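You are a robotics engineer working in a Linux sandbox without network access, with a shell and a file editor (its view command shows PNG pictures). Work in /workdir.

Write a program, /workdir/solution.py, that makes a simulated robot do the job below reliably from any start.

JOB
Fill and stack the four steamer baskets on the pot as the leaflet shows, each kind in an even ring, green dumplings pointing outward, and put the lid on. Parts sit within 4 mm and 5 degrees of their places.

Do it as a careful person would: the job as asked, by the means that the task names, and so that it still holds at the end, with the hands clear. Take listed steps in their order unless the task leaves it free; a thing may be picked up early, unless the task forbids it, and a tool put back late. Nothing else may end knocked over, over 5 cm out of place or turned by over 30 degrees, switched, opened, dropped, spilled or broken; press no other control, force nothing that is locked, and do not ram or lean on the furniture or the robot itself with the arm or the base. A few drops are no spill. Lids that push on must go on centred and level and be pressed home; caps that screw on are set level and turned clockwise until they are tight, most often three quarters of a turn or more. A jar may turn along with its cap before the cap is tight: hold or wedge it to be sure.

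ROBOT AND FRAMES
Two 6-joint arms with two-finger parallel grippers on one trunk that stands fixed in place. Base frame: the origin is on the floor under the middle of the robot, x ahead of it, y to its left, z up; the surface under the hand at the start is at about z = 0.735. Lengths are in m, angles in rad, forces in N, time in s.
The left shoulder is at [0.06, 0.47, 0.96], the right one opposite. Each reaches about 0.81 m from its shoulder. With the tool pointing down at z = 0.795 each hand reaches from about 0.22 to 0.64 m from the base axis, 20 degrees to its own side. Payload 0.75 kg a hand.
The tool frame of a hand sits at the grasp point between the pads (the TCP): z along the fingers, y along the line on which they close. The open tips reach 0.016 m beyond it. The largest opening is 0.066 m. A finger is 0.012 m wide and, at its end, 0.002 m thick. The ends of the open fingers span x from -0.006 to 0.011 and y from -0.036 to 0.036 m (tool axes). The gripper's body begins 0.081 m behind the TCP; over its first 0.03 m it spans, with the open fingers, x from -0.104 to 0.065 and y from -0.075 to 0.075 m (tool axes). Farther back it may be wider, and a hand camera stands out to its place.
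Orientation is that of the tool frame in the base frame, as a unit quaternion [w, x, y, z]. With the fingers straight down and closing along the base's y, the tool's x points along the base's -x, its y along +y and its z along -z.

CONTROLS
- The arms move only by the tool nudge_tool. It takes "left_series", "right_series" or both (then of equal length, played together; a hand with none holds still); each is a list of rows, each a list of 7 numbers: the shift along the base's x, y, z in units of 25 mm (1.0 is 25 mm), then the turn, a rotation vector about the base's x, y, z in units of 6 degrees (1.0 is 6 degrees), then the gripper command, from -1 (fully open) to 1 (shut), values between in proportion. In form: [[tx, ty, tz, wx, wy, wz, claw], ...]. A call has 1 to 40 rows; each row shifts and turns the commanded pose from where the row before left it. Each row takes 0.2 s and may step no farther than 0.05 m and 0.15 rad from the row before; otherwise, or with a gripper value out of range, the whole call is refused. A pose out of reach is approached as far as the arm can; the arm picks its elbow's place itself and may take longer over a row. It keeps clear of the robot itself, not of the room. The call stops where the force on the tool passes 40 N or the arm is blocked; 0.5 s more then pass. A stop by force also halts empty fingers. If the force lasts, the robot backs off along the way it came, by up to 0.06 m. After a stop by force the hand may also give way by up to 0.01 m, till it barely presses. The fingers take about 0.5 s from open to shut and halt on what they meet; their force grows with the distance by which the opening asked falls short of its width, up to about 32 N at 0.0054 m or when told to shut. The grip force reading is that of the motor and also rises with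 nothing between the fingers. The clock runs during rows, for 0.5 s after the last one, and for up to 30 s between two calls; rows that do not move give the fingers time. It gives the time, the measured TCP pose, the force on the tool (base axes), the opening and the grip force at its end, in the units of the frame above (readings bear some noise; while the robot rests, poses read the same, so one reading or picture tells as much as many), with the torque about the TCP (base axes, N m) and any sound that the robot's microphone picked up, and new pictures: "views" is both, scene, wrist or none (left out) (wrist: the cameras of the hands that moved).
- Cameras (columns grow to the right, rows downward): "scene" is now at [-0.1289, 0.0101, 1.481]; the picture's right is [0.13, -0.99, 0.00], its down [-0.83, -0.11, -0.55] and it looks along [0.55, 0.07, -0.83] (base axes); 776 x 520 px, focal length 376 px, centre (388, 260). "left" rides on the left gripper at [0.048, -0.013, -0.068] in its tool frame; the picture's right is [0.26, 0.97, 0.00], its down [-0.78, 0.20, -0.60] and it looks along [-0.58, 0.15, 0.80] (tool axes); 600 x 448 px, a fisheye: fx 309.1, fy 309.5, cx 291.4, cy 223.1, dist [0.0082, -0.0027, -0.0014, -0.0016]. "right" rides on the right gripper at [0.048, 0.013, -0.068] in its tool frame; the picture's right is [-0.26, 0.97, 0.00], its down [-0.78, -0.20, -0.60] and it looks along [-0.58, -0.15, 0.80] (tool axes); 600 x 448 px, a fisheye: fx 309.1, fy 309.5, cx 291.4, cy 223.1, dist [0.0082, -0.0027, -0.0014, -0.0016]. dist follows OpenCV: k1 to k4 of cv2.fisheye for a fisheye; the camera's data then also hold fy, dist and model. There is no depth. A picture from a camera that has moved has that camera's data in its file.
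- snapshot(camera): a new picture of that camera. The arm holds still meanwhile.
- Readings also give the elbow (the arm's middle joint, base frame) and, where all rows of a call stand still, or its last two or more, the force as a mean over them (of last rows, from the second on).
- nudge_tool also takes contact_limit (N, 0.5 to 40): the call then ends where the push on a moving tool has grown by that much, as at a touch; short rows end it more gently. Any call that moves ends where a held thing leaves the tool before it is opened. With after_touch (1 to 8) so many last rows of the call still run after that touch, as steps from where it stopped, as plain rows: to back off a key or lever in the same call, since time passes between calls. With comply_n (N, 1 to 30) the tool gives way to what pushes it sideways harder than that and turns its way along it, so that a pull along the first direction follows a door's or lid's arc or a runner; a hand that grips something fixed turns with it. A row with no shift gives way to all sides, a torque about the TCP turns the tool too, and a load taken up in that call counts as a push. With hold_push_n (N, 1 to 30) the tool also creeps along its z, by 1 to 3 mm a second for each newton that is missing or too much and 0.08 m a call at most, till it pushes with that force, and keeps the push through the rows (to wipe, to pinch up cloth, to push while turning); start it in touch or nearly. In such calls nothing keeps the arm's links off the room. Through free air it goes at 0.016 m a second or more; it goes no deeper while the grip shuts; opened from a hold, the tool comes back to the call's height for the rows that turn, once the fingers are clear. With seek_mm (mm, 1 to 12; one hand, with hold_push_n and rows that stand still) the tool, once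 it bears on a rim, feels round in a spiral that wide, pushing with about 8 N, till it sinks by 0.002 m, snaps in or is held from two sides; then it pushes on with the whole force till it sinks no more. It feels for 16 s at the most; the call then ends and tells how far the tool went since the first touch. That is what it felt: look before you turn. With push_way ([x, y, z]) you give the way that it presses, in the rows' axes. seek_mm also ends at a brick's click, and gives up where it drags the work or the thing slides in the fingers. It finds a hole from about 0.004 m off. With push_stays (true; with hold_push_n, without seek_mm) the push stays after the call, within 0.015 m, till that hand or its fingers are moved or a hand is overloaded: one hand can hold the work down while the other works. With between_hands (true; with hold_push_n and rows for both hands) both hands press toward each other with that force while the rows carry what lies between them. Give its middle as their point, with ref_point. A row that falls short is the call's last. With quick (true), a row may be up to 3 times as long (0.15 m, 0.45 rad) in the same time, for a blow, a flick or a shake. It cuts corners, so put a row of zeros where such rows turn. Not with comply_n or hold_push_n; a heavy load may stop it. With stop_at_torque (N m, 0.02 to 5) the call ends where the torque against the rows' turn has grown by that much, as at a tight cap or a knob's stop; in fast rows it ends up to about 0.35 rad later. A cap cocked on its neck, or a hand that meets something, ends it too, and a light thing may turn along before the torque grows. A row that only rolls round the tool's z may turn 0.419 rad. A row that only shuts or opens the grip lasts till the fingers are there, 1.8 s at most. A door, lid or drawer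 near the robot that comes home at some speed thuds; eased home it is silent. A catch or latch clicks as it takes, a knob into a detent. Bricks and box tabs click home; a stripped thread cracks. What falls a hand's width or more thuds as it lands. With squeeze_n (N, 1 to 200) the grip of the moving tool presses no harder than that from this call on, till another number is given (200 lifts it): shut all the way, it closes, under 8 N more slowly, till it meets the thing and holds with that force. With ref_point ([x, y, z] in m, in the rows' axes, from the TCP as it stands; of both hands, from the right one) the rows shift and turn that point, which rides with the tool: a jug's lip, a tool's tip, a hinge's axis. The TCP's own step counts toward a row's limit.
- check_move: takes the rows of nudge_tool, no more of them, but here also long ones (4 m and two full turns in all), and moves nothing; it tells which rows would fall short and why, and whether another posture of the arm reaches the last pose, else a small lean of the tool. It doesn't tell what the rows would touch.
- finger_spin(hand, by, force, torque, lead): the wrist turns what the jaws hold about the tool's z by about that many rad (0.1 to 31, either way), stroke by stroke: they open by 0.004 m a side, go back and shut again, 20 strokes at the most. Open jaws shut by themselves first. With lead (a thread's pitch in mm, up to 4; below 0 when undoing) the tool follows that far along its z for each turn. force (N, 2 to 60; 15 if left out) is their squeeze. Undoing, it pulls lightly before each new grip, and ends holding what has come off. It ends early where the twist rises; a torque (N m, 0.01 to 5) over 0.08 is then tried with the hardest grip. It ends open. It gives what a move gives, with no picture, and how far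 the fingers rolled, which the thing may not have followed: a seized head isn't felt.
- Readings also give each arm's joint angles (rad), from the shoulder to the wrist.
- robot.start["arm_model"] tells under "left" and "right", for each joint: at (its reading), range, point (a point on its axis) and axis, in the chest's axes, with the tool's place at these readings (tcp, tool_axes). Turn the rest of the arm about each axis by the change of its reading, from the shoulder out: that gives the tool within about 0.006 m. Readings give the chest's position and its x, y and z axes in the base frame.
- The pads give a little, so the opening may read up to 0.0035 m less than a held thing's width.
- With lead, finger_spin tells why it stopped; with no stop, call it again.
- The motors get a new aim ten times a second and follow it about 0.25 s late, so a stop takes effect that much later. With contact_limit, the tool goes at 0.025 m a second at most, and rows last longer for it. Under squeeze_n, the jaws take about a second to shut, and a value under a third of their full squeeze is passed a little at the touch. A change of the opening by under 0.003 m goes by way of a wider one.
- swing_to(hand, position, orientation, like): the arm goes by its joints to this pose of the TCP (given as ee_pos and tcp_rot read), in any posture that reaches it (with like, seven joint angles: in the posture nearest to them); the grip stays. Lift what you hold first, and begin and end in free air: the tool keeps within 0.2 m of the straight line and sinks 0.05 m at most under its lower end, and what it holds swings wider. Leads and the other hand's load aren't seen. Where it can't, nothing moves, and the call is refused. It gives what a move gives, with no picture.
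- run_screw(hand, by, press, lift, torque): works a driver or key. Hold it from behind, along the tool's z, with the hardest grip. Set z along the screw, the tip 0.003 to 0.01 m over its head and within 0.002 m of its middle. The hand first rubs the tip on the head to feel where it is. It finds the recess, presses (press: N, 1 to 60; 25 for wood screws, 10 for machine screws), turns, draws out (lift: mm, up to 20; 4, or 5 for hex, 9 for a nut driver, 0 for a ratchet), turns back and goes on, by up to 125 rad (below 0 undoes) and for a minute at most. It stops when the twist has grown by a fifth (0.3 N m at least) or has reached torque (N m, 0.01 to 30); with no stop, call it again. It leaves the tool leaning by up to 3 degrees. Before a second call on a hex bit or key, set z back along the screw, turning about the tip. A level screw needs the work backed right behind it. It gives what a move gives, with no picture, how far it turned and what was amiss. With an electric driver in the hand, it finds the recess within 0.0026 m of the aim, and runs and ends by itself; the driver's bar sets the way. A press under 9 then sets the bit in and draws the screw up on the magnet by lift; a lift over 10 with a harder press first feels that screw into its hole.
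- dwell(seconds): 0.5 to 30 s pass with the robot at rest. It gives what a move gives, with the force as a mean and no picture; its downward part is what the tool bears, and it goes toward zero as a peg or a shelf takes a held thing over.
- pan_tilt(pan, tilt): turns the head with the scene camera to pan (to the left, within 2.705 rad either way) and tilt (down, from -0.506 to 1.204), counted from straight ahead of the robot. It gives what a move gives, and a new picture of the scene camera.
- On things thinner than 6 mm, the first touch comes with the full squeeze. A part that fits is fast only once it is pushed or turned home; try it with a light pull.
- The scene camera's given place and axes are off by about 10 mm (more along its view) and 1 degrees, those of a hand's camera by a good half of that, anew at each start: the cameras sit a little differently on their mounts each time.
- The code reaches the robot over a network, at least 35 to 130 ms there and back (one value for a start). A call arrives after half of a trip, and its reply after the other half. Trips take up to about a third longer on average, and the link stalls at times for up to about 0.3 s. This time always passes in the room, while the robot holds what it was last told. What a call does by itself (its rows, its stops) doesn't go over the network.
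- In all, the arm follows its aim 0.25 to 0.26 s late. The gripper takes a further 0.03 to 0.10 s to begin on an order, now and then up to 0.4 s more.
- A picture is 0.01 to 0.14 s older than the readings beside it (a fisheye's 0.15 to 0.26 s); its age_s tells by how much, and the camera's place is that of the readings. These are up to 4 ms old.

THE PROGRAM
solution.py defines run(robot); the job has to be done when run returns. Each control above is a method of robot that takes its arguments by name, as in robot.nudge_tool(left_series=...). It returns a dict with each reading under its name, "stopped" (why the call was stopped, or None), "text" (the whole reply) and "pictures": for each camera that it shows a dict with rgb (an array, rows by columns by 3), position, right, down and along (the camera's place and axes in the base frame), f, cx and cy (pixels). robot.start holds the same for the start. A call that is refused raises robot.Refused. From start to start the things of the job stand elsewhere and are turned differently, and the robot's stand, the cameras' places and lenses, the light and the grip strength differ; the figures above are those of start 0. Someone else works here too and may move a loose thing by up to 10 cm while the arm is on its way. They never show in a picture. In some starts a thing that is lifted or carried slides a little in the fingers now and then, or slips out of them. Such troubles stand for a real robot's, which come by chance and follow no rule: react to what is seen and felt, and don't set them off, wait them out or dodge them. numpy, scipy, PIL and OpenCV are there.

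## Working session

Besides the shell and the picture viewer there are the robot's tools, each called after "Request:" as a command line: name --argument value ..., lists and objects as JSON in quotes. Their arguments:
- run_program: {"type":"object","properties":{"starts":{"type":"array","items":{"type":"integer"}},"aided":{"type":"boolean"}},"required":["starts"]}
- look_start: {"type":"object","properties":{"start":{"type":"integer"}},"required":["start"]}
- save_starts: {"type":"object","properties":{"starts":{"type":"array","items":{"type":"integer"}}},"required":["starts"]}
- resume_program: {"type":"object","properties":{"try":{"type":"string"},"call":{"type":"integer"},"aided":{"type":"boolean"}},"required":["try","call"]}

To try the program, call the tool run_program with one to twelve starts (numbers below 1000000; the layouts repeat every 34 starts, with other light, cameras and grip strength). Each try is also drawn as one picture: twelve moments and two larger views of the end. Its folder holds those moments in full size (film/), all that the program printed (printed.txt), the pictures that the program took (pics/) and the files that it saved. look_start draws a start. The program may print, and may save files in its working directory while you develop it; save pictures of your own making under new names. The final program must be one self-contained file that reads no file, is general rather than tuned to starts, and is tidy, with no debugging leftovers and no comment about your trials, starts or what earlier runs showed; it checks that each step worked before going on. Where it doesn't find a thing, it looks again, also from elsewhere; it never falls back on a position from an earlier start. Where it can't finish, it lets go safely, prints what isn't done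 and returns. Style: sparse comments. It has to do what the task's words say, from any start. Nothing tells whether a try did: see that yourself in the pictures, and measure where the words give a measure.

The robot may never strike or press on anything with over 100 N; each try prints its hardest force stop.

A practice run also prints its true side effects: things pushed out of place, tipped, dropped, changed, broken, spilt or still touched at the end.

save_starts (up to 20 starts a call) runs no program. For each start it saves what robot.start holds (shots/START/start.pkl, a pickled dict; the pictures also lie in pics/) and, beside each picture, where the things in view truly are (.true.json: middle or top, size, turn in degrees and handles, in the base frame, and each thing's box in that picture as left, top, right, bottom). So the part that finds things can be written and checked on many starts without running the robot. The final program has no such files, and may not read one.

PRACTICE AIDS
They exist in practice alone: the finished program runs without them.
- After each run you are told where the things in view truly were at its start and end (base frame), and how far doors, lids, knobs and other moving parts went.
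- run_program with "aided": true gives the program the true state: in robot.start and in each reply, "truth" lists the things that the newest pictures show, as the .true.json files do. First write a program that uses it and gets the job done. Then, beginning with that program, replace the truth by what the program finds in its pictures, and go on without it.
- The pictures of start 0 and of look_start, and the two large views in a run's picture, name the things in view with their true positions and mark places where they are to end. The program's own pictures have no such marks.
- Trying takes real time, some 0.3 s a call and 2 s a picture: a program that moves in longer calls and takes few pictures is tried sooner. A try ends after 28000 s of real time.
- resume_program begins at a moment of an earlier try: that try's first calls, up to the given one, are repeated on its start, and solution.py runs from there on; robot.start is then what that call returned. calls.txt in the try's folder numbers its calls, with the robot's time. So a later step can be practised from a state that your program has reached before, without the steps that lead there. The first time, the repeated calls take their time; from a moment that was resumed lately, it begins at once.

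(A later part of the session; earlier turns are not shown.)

```bash
cd /workdir; cat src/b_vision.py
```

```text
# ---------------------------------------------------------------- shapes

def lathe(profile):
    """Points on a round body, from (radius, height) pairs in mm."""
    return np.vstack([r * compass(36) + z * UP for r, z in profile]) / 1000


def dumpling_points():
    layers = [(13, 7, 0), (23.8, 12.8, 3), (25.3, 13.6, 7), (23.5, 12.8, 11), (21.7, 10.8, 15), (18.2, 8.5, 19)]
    body = [compass(36) * [length, width, 0] + z * UP for length, width, z in layers]
    crest = [(x * end, y, z) for x, z in ((8, 27.5), (15, 24.6), (20.6, 19.9)) for y in (-1.5, 1.5) for end in (-1, 1)]
    return np.vstack(body + crest) / 1000


@dataclass
class Food:
    count: int
    ring: float  # radius of the ring in the leaflet
    width: float
    points: np.ndarray
    colours: list  # weights on log RGB that are high on this kind and low around it
    signs: list  # weights on lightness, redness, yellowness and 1 that are all positive on this kind


FOOD = {
    "bun": Food(3, 0.0390, 0.045,
                lathe([(16, 0), (21.3, 3), (22.6, 8), (22.6, 13), (21.6, 19), (18.2, 25), (11.6, 30), (4, 33)]),
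                [(0.8, 0.4, -0.2), (-1, 0, 1.2)], [(1, 0, 0, -0.05), (0, 0, -2, 0.75), (0, -2, 0, 0.6)]),
    "cone": Food(4, 0.0418, 0.0385,
                 lathe([(16.8, 0), (18.7, 2), (19.2, 6), (18.6, 12), (16.4, 19), (13, 26), (9.2, 31), (2, 34)]),
                 [(-0.8, 1.2, -0.4)], [(0, 0, 1, -0.6), (0, 3, 0, 0)]),
    "dumpling": Food(4, 0.0397, 0.027, dumpling_points(), [(-1, 1.25, -0.25)], [(0, -2, 0, 0), (0, 0, 1, -0.15)]),
    "purse": Food(4, 0.0418, 0.034,
                  lathe([(12, 0), (16.1, 3), (17.1, 8), (16.5, 14), (15.5, 22), (17.1, 29.3), (8, 31)]),
                  [(0.8, -1.4, 0.6)], [(0, 1, -0.8, 0)]),
}
LIGHT = [(1 / 3, 1 / 3, 1 / 3)]
BAMBOO = [(1.0, 0.35, -0.35)]
STEEL = LIGHT + [(-0.25, -0.25, -0.25)]
# circles as (radius, height over the top edge, +1 if the lighter side is within)
CIRCLES = {
    "basket": [(0.0800, 0.0005, 1), (0.0720, -0.0005, -1)],
    "pot": [(0.0818, 0, 1), (0.0726, 0, -1)],
    "lid": [(0.0801, 0, 1)],
}
HEIGHT = {"basket": 0.055, "pot": 0.075, "lid": 0.022}
KNOB_TOP = 0.031
FLOOR = 0.043  # below a basket's rim
FOOT = 0.007  # how far a basket sinks into the one below

# corners of a finger in the tool frame, y counted outward from half the opening
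FINGER_TIP = np.array([(7.5, -.4, 16), (7.5, 1.1, 16), (-2.3, -.5, 16), (18.7, 23.8, -38.5), (-27.2, 6.2, -56)]) / 1000
FINGER_PARTS = [
    np.vstack([FINGER_TIP, np.array([(17, 5, -38), (-15, 22, -40)]) / 1000]),
    np.array([(x, y, z) for x, z in ((18, -38), (25, -44), (28, -52), (24, -64), (24, -75), (-21, -75), (-20, -56))
              for y in (4.5, 26.5)]) / 1000,
]


@dataclass(eq=False)
class Thing:
    """p is the middle of the foot for food and of the top edge for a vessel."""
    kind: str
    p: np.ndarray
    R: np.ndarray = field(default_factory=lambda: np.eye(3))

    @property
    def yaw(self):
        return bearing(self.R[:, 0])

    @property
    def tilt(self):
        return np.arccos(np.clip(self.R[2, 2], -1, 1))

    @property
    def colours(self):
        return FOOD[self.kind].colours if self.kind in FOOD else STEEL if self.kind == "pot" else BAMBOO

    def moved(self, p, R):
        return Thing(self.kind, p + R @ self.p, R @ self.R)

    def seen_from(self, p, R):
        return Thing(self.kind, R.T @ (self.p - p), R.T @ self.R)

    def body(self):
        """Points on its surface."""
        if self.kind in FOOD:
            return FOOD[self.kind].points @ self.R.T + self.p
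        return lathe([(80, 0), (80, -1000 * HEIGHT[self.kind]), (40, -1000 * HEIGHT[self.kind])]) @ self.R.T + self.p

    def outline(self, eye):
        """Points, tangents and outward directions of the edges seen from eye."""
        if self.kind in CIRCLES:
            out = compass(90) @ self.R.T
            rings = [(self.p + r * out + z * self.R[:, 2], np.cross(self.R[:, 2], out), sign * out)
                     for r, z, sign in CIRCLES[self.kind]]
            return [np.vstack(part) for part in zip(*rings)]
        points = self.body()
        middle = points.mean(0)
        ray = unit(middle - eye)
        across = unit(np.cross(ray, [0.3, 0.5, 0.8]))
        flat = (points - eye) @ np.array([across, np.cross(ray, across), ray]).T
        flat = 1000 * flat[:, :2] / flat[:, 2:]
        hull = cv2.convexHull(flat.astype(np.float32), returnPoints=False)[:, 0]
        hull = np.r_[hull, hull[0]]
        length = np.r_[0, np.cumsum(np.linalg.norm(np.diff(flat[hull], axis=0), axis=1))]
        stations = np.arange(64) * length[-1] / 64
        edge = np.stack([np.interp(stations, length, axis) for axis in points[hull].T], 1)
        return edge, unit(np.roll(edge, 1, 0) - np.roll(edge, -1, 0)), unit(edge - middle)


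# ---------------------------------------------------------------- pictures

def camera_axes(picture):
    return Rotation.from_matrix(np.array([picture["right"], picture["down"], picture["along"]]).T).as_matrix()


def sample(image, uv):
    flat = uv.reshape(-1, uv.shape[-2], 2).astype(np.float32)
    values = cv2.remap(image, flat, None, cv2.INTER_LINEAR, borderMode=cv2.BORDER_REPLICATE)
    return values.reshape(uv.shape[:-1] + image.shape[2:])


class View:
    def __init__(self, picture, pose=None):
        self.rgb = picture["rgb"]
        self.eye, self.axes = pose or (np.array(picture["position"]), camera_axes(picture))
        self.focal = np.array([picture["f"], picture.get("fy", picture["f"])])
        self.centre = np.array([picture["cx"], picture["cy"]])
        self.fisheye = picture.get("dist")
        self.smooth = cv2.GaussianBlur(self.rgb.astype(np.float32), (0, 0), 0.8) + 10
        self.log = np.log(self.smooth)
        self.hidden = np.ones(self.rgb.shape[:2], np.float32)
        self.hidden[3:-3, 3:-3] = 0
        if self.fisheye is not None:
            v, u = np.indices(self.hidden.shape)
            self.hidden[np.hypot(u - self.centre[0], v - self.centre[1]) > 1.05 * self.focal[0]] = 1

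    def project(self, points):
        q = (points - self.eye) @ self.axes
        if self.fisheye is None:
            return self.centre + self.focal * q[..., :2] / np.maximum(q[..., 2:], 1e-3)
        angle = np.arctan2(np.hypot(q[..., 0], q[..., 1]), q[..., 2])
        angle = angle * np.polyval(np.r_[self.fisheye[::-1], 1], np.minimum(angle ** 2, 2))
        return self.centre + self.focal * unit(q[..., :2]) * angle[..., None]

    def hide(self, corners, margin=3):
        """Marks the picture of a convex body as hidden."""
        share = np.linspace(0, 1, 7)[:, None, None, None]
        pixels = self.project((corners[:, None] * share + corners * (1 - share)).reshape(-1, 3))
        hull = cv2.convexHull(np.clip(pixels, -2000, 2000).round().astype(np.int32))
        cv2.fillConvexPoly(self.hidden, hull, 1)
        cv2.polylines(self.hidden, [hull], True, 1, 2 * margin)

    def sees(self, points):
        return sample(self.hidden, self.project(points)) < 0.1

    def normals(self, points, tangents, outward, finest=0.0008):
        """Pixels of an outline, a step along its normal at each, and how many steps a shift of the point makes."""
        uv = self.project(points)
        slope = np.stack([self.project(points + step) - uv for step in 1e-5 * np.eye(3)], -1) / 1e-5
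        normal = unit(np.einsum("nij,nj->ni", slope, tangents))[:, ::-1] * [1, -1]
        gain = np.einsum("ni,nij->nj", normal, slope)
        sign = np.sign((gain * outward).sum(1))[:, None]
        step = np.maximum(1, finest * np.linalg.norm(gain, axis=1, keepdims=True))
        return uv, normal * sign * step, gain * sign / step

    def edges(self, uv, normal, colours, reach):
        """Offset in steps and weight of the best edge along each normal."""
        steps = np.arange(-reach - 1, reach + 1.1, 0.5)
        line = uv[:, None] + normal[:, None] * steps[:, None]
        profile = sample(self.smooth, line)
        profile = profile / profile.mean(1, keepdims=True) @ np.array(colours).T
        fall = (profile[:, :-2] - profile[:, 2:]).max(2)
        steps, rows = steps[1:-1], np.arange(len(uv))
        peak = (fall >= np.roll(fall, 1, 1)) & (fall >= np.roll(fall, -1, 1))
        merit = (np.minimum(fall, 0.15) + 0.2 * fall) * np.exp(-0.5 * (steps / reach) ** 2) * peak
        best = merit[:, 1:-1].argmax(1) + 1
        a, b, c = (fall[rows, best + k] for k in (-1, 0, 1))
        offset = steps[best] + 0.25 * np.clip((a - c) / np.minimum(a - 2 * b + c, -1e-6), -1, 1)
        visible = sample(self.hidden, np.stack([uv, uv + normal * offset[:, None]], 1)).max(1) < 0.1
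        return offset, np.clip((b - 0.01) / 0.05, 0, 1) * peak[rows, best] * visible, visible

    def contrast(self, things, shifts, gap):
        """How well the outline of each thing meets edges after each shift."""
        log = cv2.GaussianBlur(self.log, (0, 0), gap * 0.7)
        scores = []
        for thing in things:
            points, tangents, outward = (part[::2] for part in thing.outline(self.eye))
            normal = self.normals(points, tangents, outward, 0)[1] * gap
            uv = self.project(points + shifts[:, None])
            fall = ((sample(log, uv - normal) - sample(log, uv + normal)) @ np.array(thing.colours).T).max(2)
            seen = 1 - sample(self.hidden, uv)
            scores.append((np.tanh(fall / 0.2) * seen).sum(1) / np.maximum(seen.sum(1), 0.6 * len(points)))
        return np.array(scores)


@dataclass
class Fit:
    thing: Thing
    quality: float  # share of the visible outline that lies on an edge
    seen: float  # visible share of the outline
    spread: np.ndarray  # covariance of the shift and the turn

    @property
    def good(self):
        return self.quality > 0.55 and self.seen > 0.3


def refine(views, guess, freedom, reaches=(8, 5, 3, 2, 2)):
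    """Fits a thing's outline to the edges in the views; freedom is the spread of its shift and turn."""
    freedom = np.diag(freedom) if np.ndim(freedom) == 1 else freedom
    x = np.zeros(freedom.shape[1])
    thing = guess
    for reach in reaches:
        parts = []
        for view in views:
            points, tangents, outward = thing.outline(view.eye)
            uv, normal, gain = view.normals(points, tangents, outward)
            parts.append((np.c_[gain, np.cross(points - thing.p, gain)] @ freedom,
                          *view.edges(uv, normal, thing.colours, reach)))
        J, offset, strength, visible = (np.concatenate(part) for part in zip(*parts))
        step = np.zeros(len(x))
        for scale in (1, 0.7, 0.5, 0.5, 0.5):
            weight = 0.5 * strength / (1 + ((offset - J @ step) / (scale * reach)) ** 2) ** 2
            H = (J.T * weight) @ J + np.eye(len(x))
            step = np.linalg.solve(H, (J.T * weight) @ offset - x)
        x = x + step
        change = freedom @ x
        thing = Thing(guess.kind, guess.p + change[:3], turn(change[3:]) @ guess.R)
    hits = (strength * (np.abs(offset - J @ step) < 1.3)).sum()
    return Fit(thing, hits / max(visible.sum(), 1), visible.sum() * len(views) / len(visible),
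               freedom @ np.linalg.inv(H) @ freedom.T)


def resting(kind, height=0.001, tilt=0.0):
    return np.array([0.03, 0.03, height, tilt, tilt, 0.5 * (kind == "dumpling")])


def search(view, guess, radius, freedom):
    """Finds a thing within radius of the guess, at about its height."""
    scale = view.focal[0] / np.linalg.norm(guess.p - view.eye)
    pitch = max(0.002, 2.0 / scale, radius / 25)
    ticks = np.arange(-radius, radius + pitch / 2, pitch)
    shifts = np.array([(x, y, 0) for x in ticks for y in ticks if np.hypot(x, y) <= radius])
    yaws = np.arange(8) * np.pi / 8 if guess.kind == "dumpling" else [0]
    turned = [Thing(guess.kind, guess.p, turn(yaw * UP) @ guess.R) for yaw in yaws]
    scores = view.contrast(turned, shifts, np.clip(0.8 * pitch * scale, 1.5, 4))
    scores -= 0.1 * np.linalg.norm(shifts, axis=1) / radius
    fits = []
    for _ in range(3):
        k, best = np.unravel_index(scores.argmax(), scores.shape)
        fits.append(refine([view], Thing(guess.kind, guess.p + shifts[best], turned[k].R), freedom))
        if fits[-1].quality > 0.8 and fits[-1].good:
            break
        scores[:, np.linalg.norm(shifts - shifts[best], axis=1) < 3 * pitch] = -1
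    return max(fits, key=lambda fit: fit.quality * min(fit.seen, 0.6))


def finger(corners, side, width):
    return (corners + [0, width / 2, 0]) * [1, side, 1]


def finger_edges(width):
    inner, outer, back, knee, root = FINGER_TIP
    points, tangents, outward = [], [], []
    for side in (-1, 1):
        for a, b, shares, out in ((outer, knee, np.linspace(0.04, 0.7, 20), (1, 0.5, 0.5)),
                                  (inner, back, np.linspace(0.25, 0.75, 6), (0, -1, 1)),
                                  (back, root, np.linspace(0.04, 0.6, 20), (-1, -1, 0.3))):
            points.append(finger(a + (b - a) * shares[:, None], side, width))
            tangents.append(np.tile(unit(b - a) * [1, side, 1], (len(shares), 1)))
            outward.append(np.tile(np.array(out) * [1, side, 1], (len(shares), 1)))
    return np.vstack(points), np.vstack(tangents), np.vstack(outward)


def locate_eye(pictures, eye, axes, width):
    """Where a hand's camera sits in the tool frame, from the dark fingers that are the same in all pictures."""
    brightest = np.max([picture["rgb"] for picture in pictures], 0)
    view = View(dict(pictures[0], rgb=brightest), (eye, axes))
    points, tangents, outward = finger_edges(width)
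    normal = view.normals(points, tangents, outward, 0)[1]
    light = cv2.GaussianBlur(view.log.mean(2), (0, 0), 2)
    ticks = np.arange(-0.022, 0.0221, 0.002)
    shifts = np.stack(np.meshgrid(ticks, ticks, ticks), -1).reshape(-1, 3)
    uv = view.project(points - shifts[:, None])
    score = np.tanh(2 * (sample(light, uv + 5 * normal) - sample(light, uv - 5 * normal))).sum(1)
    view.eye = eye + shifts[score.argmax()]
    twist, stiffness = np.zeros(3), 150
    for reach in (8, 6, 4, 2, 2):
        uv, normal, gain = view.normals(points, tangents, outward, 0)
        offset, weight, _ = view.edges(uv, normal, -np.array(LIGHT), reach)
        root = np.sqrt(weight / (1 + (offset / reach * 2) ** 2))
        J = -np.c_[gain, np.cross(points - view.eye, gain)] * root[:, None]
        step = np.linalg.lstsq(np.vstack([J, stiffness * np.eye(6)[3:]]), np.r_[offset * root, -stiffness * twist],
                               rcond=None)[0]
        twist += step[3:]
        view.eye, view.axes = view.eye + step[:3], turn(twist) @ axes
    return view.eye, view.axes, np.mean(weight * (np.abs(offset) < 1.5))


# ---------------------------------------------------------------- finding things

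CELL = 0.0025
GRID = np.stack(np.meshgrid(np.arange(0.15, 0.85, CELL), np.arange(-0.6, 0.8, CELL), [0.0], indexing="ij"), -1)[:, :, 0]
WARMTH = np.array([1, 0, -1.0])
RIM_OVER_MAT = np.array([0.5, 0.29, -0.1])


def cells_near(p, radius):
    return np.hypot(GRID[..., 0] - p[0], GRID[..., 1] - p[1]) < radius


def from_above(view, z):
    uv = view.project(GRID + z * UP)
    return sample(view.log, uv), 1 - sample(view.hidden, uv)


def ring_scores(view, kind, z):
    """For each cell, how well a level vessel with its top edge at z fits there."""
    log, seen = from_above(view, z)
    image = (log @ np.array(Thing(kind, UP).colours[0])).astype(np.float32)
    slope = np.stack(np.gradient(image), -1)
    slope *= (seen / np.sqrt((slope ** 2).sum(2) + 0.03 ** 2))[..., None]
    offsets = np.stack(np.indices((81, 81)), -1) * CELL - 40 * CELL
    radius = np.linalg.norm(offsets, axis=2)
    band = sum(sign * np.exp(-0.5 * ((radius - r) / 0.0018) ** 2) for r, _, sign in CIRCLES[kind])
    kernel = -unit(offsets) * (band / np.abs(band).sum())[..., None]
    return sum(cv2.filter2D(slope[..., k], -1, kernel[..., k], borderType=cv2.BORDER_CONSTANT) for k in (0, 1))


def disc_colour(view, centre, inner, outer, percentile=50):
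    points = centre + np.linspace(inner, outer, 6)[:, None, None] * compass(24)
    seen = view.sees(points)
    return np.percentile(sample(view.log, view.project(points))[seen], percentile, 0) if seen.any() else np.full(3, np.nan)


def looks_right(view, vessel):
    """The pot isn't wooden, and only the lid has a dark knob."""
    inside = disc_colour(view, vessel.p, 0.03, 0.065)
    knob = (inside - disc_colour(view, vessel.p + KNOB_TOP * UP, 0, 0.007, 75))[1] > 0.35
    return (inside @ WARMTH > 0.4) != (vessel.kind == "pot") and knob == (vessel.kind == "lid")


def distinct(fits, spacing):
    """The things of the best fits that keep their distance from each other, the best first."""
    kept = []
    for fit in sorted(fits, key=lambda fit: -fit.quality * min(fit.seen, 0.7)):
        if all(apart(fit.thing.p, other.p) > spacing for other in kept):
            kept.append(fit.thing)
    return kept


def find_vessels(views, kind, z=None):
    z = MAT + HEIGHT[kind] if z is None else z
    fits = []
    for view in views:
        scores = ring_scores(view, kind, z)
        for _ in range(10):
            cell = np.unravel_index(scores.argmax(), scores.shape)
            if scores[cell] < 0.15:
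                break
            guess = Thing(kind, GRID[cell] + z * UP)
            scores[cells_near(GRID[cell], 0.04)] = 0
            fit = max(refine([view], guess, resting(kind, 0.008, 0.04), (3, 2, 2)),
                      refine([view], guess, resting(kind, 0.012, 0.12), (8, 6, 4, 3, 2, 2)), key=lambda f: f.quality)
            if fit.quality > 0.6 and fit.seen > 0.5 and abs(fit.thing.p[2] - z) < 0.03 and looks_right(view, fit.thing):
                fits.append(fit)
    return distinct(fits, 0.14)


def slat_angle(view, basket):
    """The direction of a basket's slats, and how clearly they show (0 to 1)."""
    ticks = np.arange(-0.045, 0.0451, 0.001)
    flat = np.stack(np.meshgrid(ticks, ticks, [-FLOOR], indexing="ij"), -1)[:, :, 0]
    points = flat @ basket.R.T + basket.p
    at_rim = points + (view.eye - points) * FLOOR / ((view.eye - basket.p) @ basket.R[:, 2] + FLOOR)
    plain = view.sees(points) & (np.linalg.norm(at_rim - basket.p, axis=2) < 0.068)
    dx, dy = np.gradient(cv2.GaussianBlur(sample(view.log, view.project(points))[..., 0], (0, 0), 1))
    squares = (dx + 1j * dy) ** 2 * cv2.erode(plain.astype(np.uint8), np.ones((5, 5)))
    return basket.yaw + np.angle(squares.sum()) / 2 + np.pi / 2, abs(squares.sum()) / (np.abs(squares).sum() + 0.5)


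def lacing(views, basket, yaw):
    """How much the outer wall looks laced at yaw and at a third of a turn either way."""
    total = 0.0
    for view in views:
        for angle in yaw + np.arange(3) * 2 * np.pi / 3:
            wall = basket.p + 0.08 * way(angle + np.radians(np.arange(-12, 12.1, 0.5)))
            wall = wall - np.linspace(0.008, 0.035, 10)[:, None, None] * UP
            if unit(view.eye - wall[5, 24]) @ way(angle) > 0.2 and view.sees(wall).all():
                shade = np.median(sample(view.log, view.project(wall))[..., 0], 0)
                dip = np.minimum(shade[:-10], shade[10:]) - shade[5:-5]
                total += np.clip(np.minimum(dip[:-16], dip[16:]).max(), 0, 0.1)
    return total


def handle_angle(view, pot):
    """The direction of the line through the pot's handles, and how clearly they show."""
    bar = [(0.094, y, -0.019) for y in np.linspace(-0.016, 0.016, 7)]
    legs = [(x, y, -0.019) for x in np.linspace(0.083, 0.091, 4) for y in (-0.021, 0.021)]
    handle = np.array(bar + legs)
    across = np.array([(0.005, 0, 0)] * len(bar) + [(0, 0.005, 0)] * len(legs))
    yaws = np.radians(np.arange(0, 360, 0.5))
    turns = np.array([turn(yaw * UP).T for yaw in yaws])
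    middle, a, b = (sample(view.log, view.project((handle + k * across) @ turns + pot.p)).mean(2) for k in (0, 1, -1))
    points = handle @ turns
    at_rim = points + (view.eye - pot.p - points) * 0.019 / (view.eye[2] - pot.p[2] + 0.019)
    plain = view.sees(points + pot.p) & (np.linalg.norm(at_rim, axis=2) > 0.084)
    dark = (np.tanh(5 * np.maximum(np.minimum(a, b) - middle, 0)) * plain).mean(1)
    score = dark + np.roll(dark, len(yaws) // 2)
    return yaws[score.argmax()], score.max()


@dataclass
class Field:
    """The part of the mat with the food, between the box at its right and the leaflet at its back."""
    front: float
    back: float
    right: float
    left: float  # of the leaflet

    @property
    def cells(self):
        x, y = GRID[..., 0], GRID[..., 1]
        return (x > self.front - 0.035) & ((x < self.back) | (y > self.left)) & (y > self.right - 0.015)


def find_field(view, lid, pot):
    log = from_above(view, MAT)[0]
    x, y = GRID[:, 0, 0], GRID[0, :, 1]
    rows, columns = (x > lid.p[0] - 0.04) & (x < pot.p[0]), (y < pot.p[1] - 0.14) & (y > pot.p[1] - 0.36)
    off = log - np.median(log[rows][:, columns].reshape(-1, 3), 0)
    grey = np.abs(off - off.mean(2, keepdims=True)).max(2) < 0.1
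    mat, paper = grey & (np.abs(off.mean(2)) < 0.42), grey & (off.mean(2) > 0.2)

    def edge(share, ticks):
        outside = np.convolve(share < 0.25, np.ones(3), "valid") == 3
        return ticks[outside.argmax() if outside.any() else -1]

    near, beside = x < x[rows].mean(), y < y[columns].mean()
    white = np.pad(paper[:, columns].mean(1), 30, mode="edge")
    rise = np.convolve(white, np.r_[np.linspace(0.3, 1, 30), 0, -np.linspace(1, 0.3, 30)], "valid")
    back = x[~near][rise[~near].argmax()]
    sheet = paper[(x > back) & (x < back + 0.15)].mean(0)
    return Field(edge(mat[near][:, columns].mean(1)[::-1], x[near][::-1]), back,
                 edge(mat[rows][:, beside].mean(0)[::-1], y[beside][::-1]), edge(sheet[~beside], y[~beside]))


def likeness(kind, off):
    """How much colours, counted from that of the mat, look like this kind of food."""
    traits = np.stack([off.mean(-1), off[..., 0] - off[..., 1], off[..., 1] - off[..., 2], np.ones(off.shape[:-1])], -1)
    return np.clip((traits @ np.array(FOOD[kind].signs).T).min(-1), -0.05, 0.5)


def find_food(view, kind, allowed, z=MAT, ground=None):
    """The pieces of a kind that stand on the allowed cells at height z."""
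    log, seen = from_above(view, z + 0.016)
    if not (allowed & (seen > 0.5)).any():
        return []
    level = likeness(kind, log - (np.median(log[allowed & (seen > 0.5)], 0) if ground is None else ground))
    level = cv2.GaussianBlur((level * seen).astype(np.float32), (0, 0), 0.006 / CELL) * allowed
    fits = []
    for _ in range(FOOD[kind].count + 8):
        cell = np.unravel_index(level.argmax(), level.shape)
        if level[cell] < 0.14:
            break
        near = cells_near(GRID[cell], 0.03)
        middle = np.average(GRID[near], 0, np.maximum(level[near] - 0.7 * level[cell], 0))
        level[near] = 0
        fit = search(view, Thing(kind, middle + z * UP), 0.012, resting(kind, 0.01))
        if fit.good and allowed[cells_near(fit.thing.p, 0.008)].all():
            fits.append(fit)
    return distinct(fits, 0.02)
```

```bash
cd /workdir; cat src/c_arm.py src/d_calibrate.py
```

```text
# ---------------------------------------------------------------- arms

JOINTS = [0, 1, 3, 4, 5, 6]
PLAY = np.array([0.0022, 0.012, 0.008, 0.002, 0.003, 0.003])  # friction dead band of each joint
SAG = np.array([0, -0.012, -0.010, 0, 0, 0])
WRIST_REACH = 0.586


@dataclass(eq=False)
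class Shot:
    source: object
    picture: dict
    q: np.ndarray = None
    width: float = 0.0


class Head:
    """The scene camera; self.errors corrects its given place and axes."""

    DOUBT = np.array([0.012] * 3 + [0.02] * 3)

    def __init__(self, robot):
        self.robot = robot
        self.errors = np.zeros(6)

    def shoot(self):
        picture = self.robot.snapshot(camera="scene")["pictures"]["scene"]
        return Shot(self, picture, (np.array(picture["position"]), camera_axes(picture)))

    def camera(self, given, errors=None):
        errors = self.errors if errors is None else errors
        return given[0] + errors[:3], turn(errors[3:]) @ given[1]

    def view(self, shot=None):
        shot = shot or self.shoot()
        return View(shot.picture, self.camera(shot.q))


class Arm:
    """Poses are those of the real fingers: the readings corrected by self.errors."""

    DOUBT = np.array([0.015, 0.015, 0.015, 0.05, 0.05, 0.05] + [0.005] * 3 + [0.0015] * 3 + [0.008] * 3)

    def __init__(self, robot, side):
        self.robot, self.side = robot, side
        start = robot.start
        model = start["arm_model"][side]
        chest, axes = np.array(start["chest position"]), np.array(start["chest axes"])
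        self.zero = np.array(model["at"])[JOINTS]
        self.limits = np.array(model["range"])[JOINTS]
        self.axes = unit(np.array(model["axis"])[JOINTS] @ axes)
        self.pivots = np.array(model["point"])[JOINTS] @ axes + chest
        self.tcp = np.array(model["tcp"]) @ axes + chest
        self.tool = Rotation.from_matrix((np.array(model["tool_axes"]) @ axes).T).as_matrix()
        self.shoulder = self.pivots[1]
        self.errors = np.zeros(15)  # joint offsets, shift of the base, shift of the tool, turn of the camera
        self.slack = np.zeros(6)
        self.aim_fingers(OPEN)
        self.load = None  # the thing last taken
        self.held = None  # its pose in the tool frame while it is held
        self.grip = 0.0  # its width
        self.read(start)
        picture = start["pictures"][side]
        p, R = self.chain(self.q)[:2]
        self.eye = R.T @ (picture["position"] - p)
        self.eye_axes = R.T @ camera_axes(picture)

    def chain(self, q):
        R, t, axes, pivots = np.eye(3), np.zeros(3), [], []
        for axis, pivot, angle in zip(self.axes, self.pivots, q - self.zero):
            axes.append(R @ axis)
            pivots.append(R @ pivot + t)
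            step = turn(axis * angle)
            t = t + R @ (pivot - step @ pivot)
            R = R @ step
        p = R @ self.tcp + t
        axes, pivots = np.array(axes), np.array(pivots)
        return p, R @ self.tool, np.vstack([np.cross(axes, p - pivots).T, axes.T]), pivots

    def hand(self, q, errors=None):
        errors = self.errors if errors is None else errors
        p, R, J, pivots = self.chain(q + errors[:6])
        return p + errors[6:9] + R @ errors[9:12], R, J, pivots

    def camera(self, q, errors=None):
        errors = self.errors if errors is None else errors
        p, R = self.hand(q, errors)[:2]
        return p + R @ self.eye, R @ turn(errors[12:]) @ self.eye_axes

    def shoot(self):
        return Shot(self, self.robot.snapshot(camera=self.side)["pictures"][self.side], self.q, self.width)

    def view(self, shot=None):
        shot = shot or self.shoot()
        view = View(shot.picture, self.camera(shot.q))
        p, R = self.hand(shot.q)[:2]
        for side in (-1, 1):
            for part in FINGER_PARTS:
                view.hide(p + finger(part, side, shot.width) @ R.T)
        return view

    def read(self, reply):
        q = np.array(reply[self.side + "_joint angles"])[JOINTS]
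        p, _, J, _ = self.chain(q)
        J = J[:3]
        self.q = q + J.T @ np.linalg.solve(J @ J.T + 0.01 * np.eye(3), reply[self.side + "_ee_pos"] - p)
        self.p, self.R = self.hand(self.q)[:2]
        self.width = reply[self.side + "_gripper_width"]
        self.force = np.array(reply[self.side + "_force"])

    def joints(self, p, R):
        """The joint readings that give this pose, or None if it is out of reach."""
        wrist = p - 0.2 * R[:, 2] - self.shoulder - self.errors[6:9]
        if not 0.17 < np.linalg.norm(wrist) < WRIST_REACH:
            return None
        heading = bearing(wrist)
        elbow = 2 * np.arccos(np.linalg.norm(wrist) / 0.606)
        rise = np.arcsin(unit(wrist)[2])
        q = np.array([heading * np.sign(self.axes[0, 2]), 1.37 - rise - elbow / 2, elbow, 0, 0, 0])
        _, straight, J, _ = self.hand(q)
        basis = np.c_[J[3:, 3], J[3:, 4], np.cross(J[3:, 3], J[3:, 4])]
        q[3:] = Rotation.from_matrix(basis.T @ R @ straight.T @ basis).as_euler("XYX")
        q[5] *= np.sign(J[3:, 3] @ J[3:, 5])
        for _ in range(20):
            here, axes, J, _ = self.hand(q)
            miss = np.r_[p - here, rotvec(R @ axes.T)]
            if np.abs(miss).max() < 2e-5:
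                inside = (q > self.limits[:, 0] + 0.06) & (q < self.limits[:, 1] - 0.06)
                return q if inside.all() and q[4] > 0.2 and abs(q[3]) < 2.2 else None
            step = np.linalg.solve(J.T @ J + 1e-6 * np.eye(6), J.T @ miss)
            q = q + step * min(1, 0.4 / np.abs(step).max())
        return None

    def play(self, rows, **options):
        for first in range(0, len(rows), 40):
            series = [[float(x) for x in row] + [self.claw] for row in rows[first:first + 40]]
            reply = self.robot.nudge_tool(**{self.side + "_series": series}, **options)
            self.read(reply)
            if reply["stopped"]:
                break
        return reply

    def follow(self, aims, pace, **options):
        """Leads the commanded pose along straight lines through these joint angles."""
        path = [q + SAG for q in [self.q + self.slack] + aims]
        p, R = self.chain(path[0])[:2]
        rows = []
        for a, b in zip(path, path[1:]):
            begin, end = p, self.chain(b)[0]
            swing = max(np.abs(b - a)[3:].max(), abs((b - a)[5] - (b - a)[0])) * 1.15
            count = int(np.ceil(max(np.linalg.norm(end - begin) / pace, swing / 0.14, 0.01)))
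            shares = np.linspace(0, 1, count + 1)[1:]
            if count > 2:
                shares = np.cumsum([0.35] + [1] * count + [0.35]) / (count + 0.7)
            for share in shares:
                next_p, next_R = begin + (end - begin) * share, self.chain(a + (b - a) * share)[1]
                spin = rotvec(next_R @ R.T)
                parts = int(np.linalg.norm(spin) / 0.149) + 1
                rows += [np.r_[(next_p - p) / 0.025, spin / np.radians(6)] / parts] * parts
                p, R = next_p, next_R
        return self.play(rows + [np.zeros(6)], **options)

    def move(self, *poses, pace=0.035, within=None, **options):
        """Goes through the poses; with within (m) it trims the last one."""
        aims = [self.joints(p, R) for p, R in poses]
        if any(q is None for q in aims):
            raise Mishap(f"a pose is out of the {self.side} arm's reach")
        goal, (p, R) = aims[-1], poses[-1]
        for _ in range(4 if within else 1):
            before = self.q
            step = goal - (aims[-2] if len(aims) > 1 else before)
            if np.abs(step).max() > 0.1:
                last = self.hand(goal - step)[0]
                shift = self.hand(goal)[2] @ step
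                step = np.linalg.solve(self.hand(goal)[2], np.r_[p - last, shift[3:]])
            slack = np.where(np.abs(step) > 0.001, PLAY * np.sign(step), self.slack)
            stopped = self.follow(aims[:-1] + [goal + slack], pace, **options)["stopped"]
            if stopped:
                self.slack = np.zeros(6)
                raise Mishap(f"the {self.side} arm was stopped: {stopped}")
            slid = (np.abs(self.q - before) > 0.003) & (np.abs(step) > 0.003)
            self.slack = np.where(slid, slack, np.clip(goal + slack - self.q, -PLAY, PLAY))
            aims = [goal]
            if within and np.linalg.norm(p - self.p) < within and np.linalg.norm(rotvec(R @ self.R.T)) < 10 * within:
                break

    def aim_fingers(self, width):
        self.opening = width
        self.claw = float(np.clip(1 - 2 * width / OPEN, -1, 1))

    def set_fingers(self, width, **options):
        self.aim_fingers(width)
        self.play([np.zeros(6)] * 3, **options)

    def pulled_in(self, p, R):
        """The pose, moved toward the shoulder as far as is needed to reach it."""
        wrist = p - 0.2 * R[:, 2] - self.shoulder - self.errors[6:9]
        room = np.sqrt(max((WRIST_REACH - 0.004) ** 2 - wrist[2] ** 2, 0.01))
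        return p - max(np.hypot(*wrist[:2]) - room, 0) * way(bearing(wrist)), R

    def heading(self, p):
        return bearing(p - self.shoulder)


# ---------------------------------------------------------------- calibration

def pair_up(marks, found):
    """Pairs things found with the marks, allowing for one shift common to all."""
    pairs = [(i, thing, (thing.p - mark.p)[:2]) for i, mark in enumerate(marks) for thing in found
             if thing.kind == mark.kind and apart(thing.p, mark.p) < 0.08]
    groups = [[pair for pair in pairs if apart(pair[2], shift) < 0.022] for _, _, shift in pairs]
    best = max(groups, key=lambda group: len(group) - 10 * np.linalg.norm(group[0][2]), default=[])
    return [(i, thing) for i, thing, _ in best]


def sighting(view, guess):
    """A thing's place in the camera's axes with the root of its weight, or None."""
    fit = refine([view], guess, resting(guess.kind, 0.02, 0.03 * (guess.kind in CIRCLES)), (5, 3, 2, 2))
    if fit.quality < 0.7 or fit.seen < 0.5:
        return None
    point = (fit.thing.p - view.eye) @ view.axes
    depth = point * (0.004 if guess.kind in CIRCLES else 0.025)
    spread = view.axes.T @ fit.spread[:3, :3] @ view.axes + np.outer(depth, depth) + point @ point * 1e-6 * np.eye(3)
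    return point, np.linalg.inv(np.linalg.cholesky(spread))


def adjust(sources, marks, sightings):
    """Fits the errors of the sources and the places of the marks to the sightings; returns each one's misfit."""
    ends = np.cumsum([len(source.errors) for source in sources])
    doubt = np.concatenate([source.DOUBT for source in sources])
    level = np.array([MAT + HEIGHT.get(mark.kind, 0) for mark in marks])
    before = np.array([mark.p for mark in marks])
    shots = {shot for shot, *_ in sightings}

    def misfits(x):
        errors = dict(zip(sources, np.split(x, ends)))
        poses = {shot: shot.source.camera(shot.q, errors[shot.source]) for shot in shots}
        places = x[ends[-1]:].reshape(-1, 3)
        return np.array([root @ ((places[i] - poses[shot][0]) @ poses[shot][1] - point)
                         for shot, i, point, root in sightings])

    def residuals(x, weights, give):
        places = x[ends[-1]:].reshape(-1, 3)
        return np.r_[(misfits(x) * weights[:, None]).ravel(), x[:ends[-1]] / doubt,
                     (places[:, 2] - level) / give, (places - before).ravel() / 0.1]

    x = np.concatenate([source.errors for source in sources] + [before.ravel()])
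    for scale in (100, 20, 6, 3):
        weights = 1 / np.sqrt(1 + (misfits(x) ** 2).sum(1) / scale ** 2)
        give = 0.003 if scale > 10 else np.hypot(0.0004, 0.8 * (x[ends[-1] + 2::3] - level))
        x = least_squares(residuals, x, args=(weights, give), method="lm", max_nfev=3 * (len(x) + 1)).x
    for source, errors in zip(sources, np.split(x, ends)):
        source.errors = errors
    for mark, place in zip(marks, x[ends[-1]:].reshape(-1, 3)):
        mark.p = place
    return np.linalg.norm(misfits(x), axis=1)


def calibrate(shots, marks, detect):
    """Makes all cameras agree about the marks. Returns, by source, how many sightings then fit."""
    sources = list(dict.fromkeys(shot.source for shot in shots))
    views = [shot.source.view(shot) for shot in shots]
    guesses = [pair_up(marks, detect(view)) for view in views]
    for _ in range(3):
        seen = [(shot, i, sighting(view, guess)) for shot, view, pairs in zip(shots, views, guesses)
                for i, guess in pairs]
        sightings = [(shot, i, *found) for shot, i, found in seen if found]
        misfit = adjust(sources, marks, sightings)
        for shot, view in zip(shots, views):
            view.eye, view.axes = shot.source.camera(shot.q)
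        guesses = [[(i, mark) for i, mark in enumerate(marks)
                    if isinstance(shot.source, Head) or apart(mark.p, view.eye) < 0.33]
                   for shot, view in zip(shots, views)]
    return {source: sum(shot.source is source and off < 4 for (shot, *_), off in zip(sightings, misfit))
            for source in sources}
```

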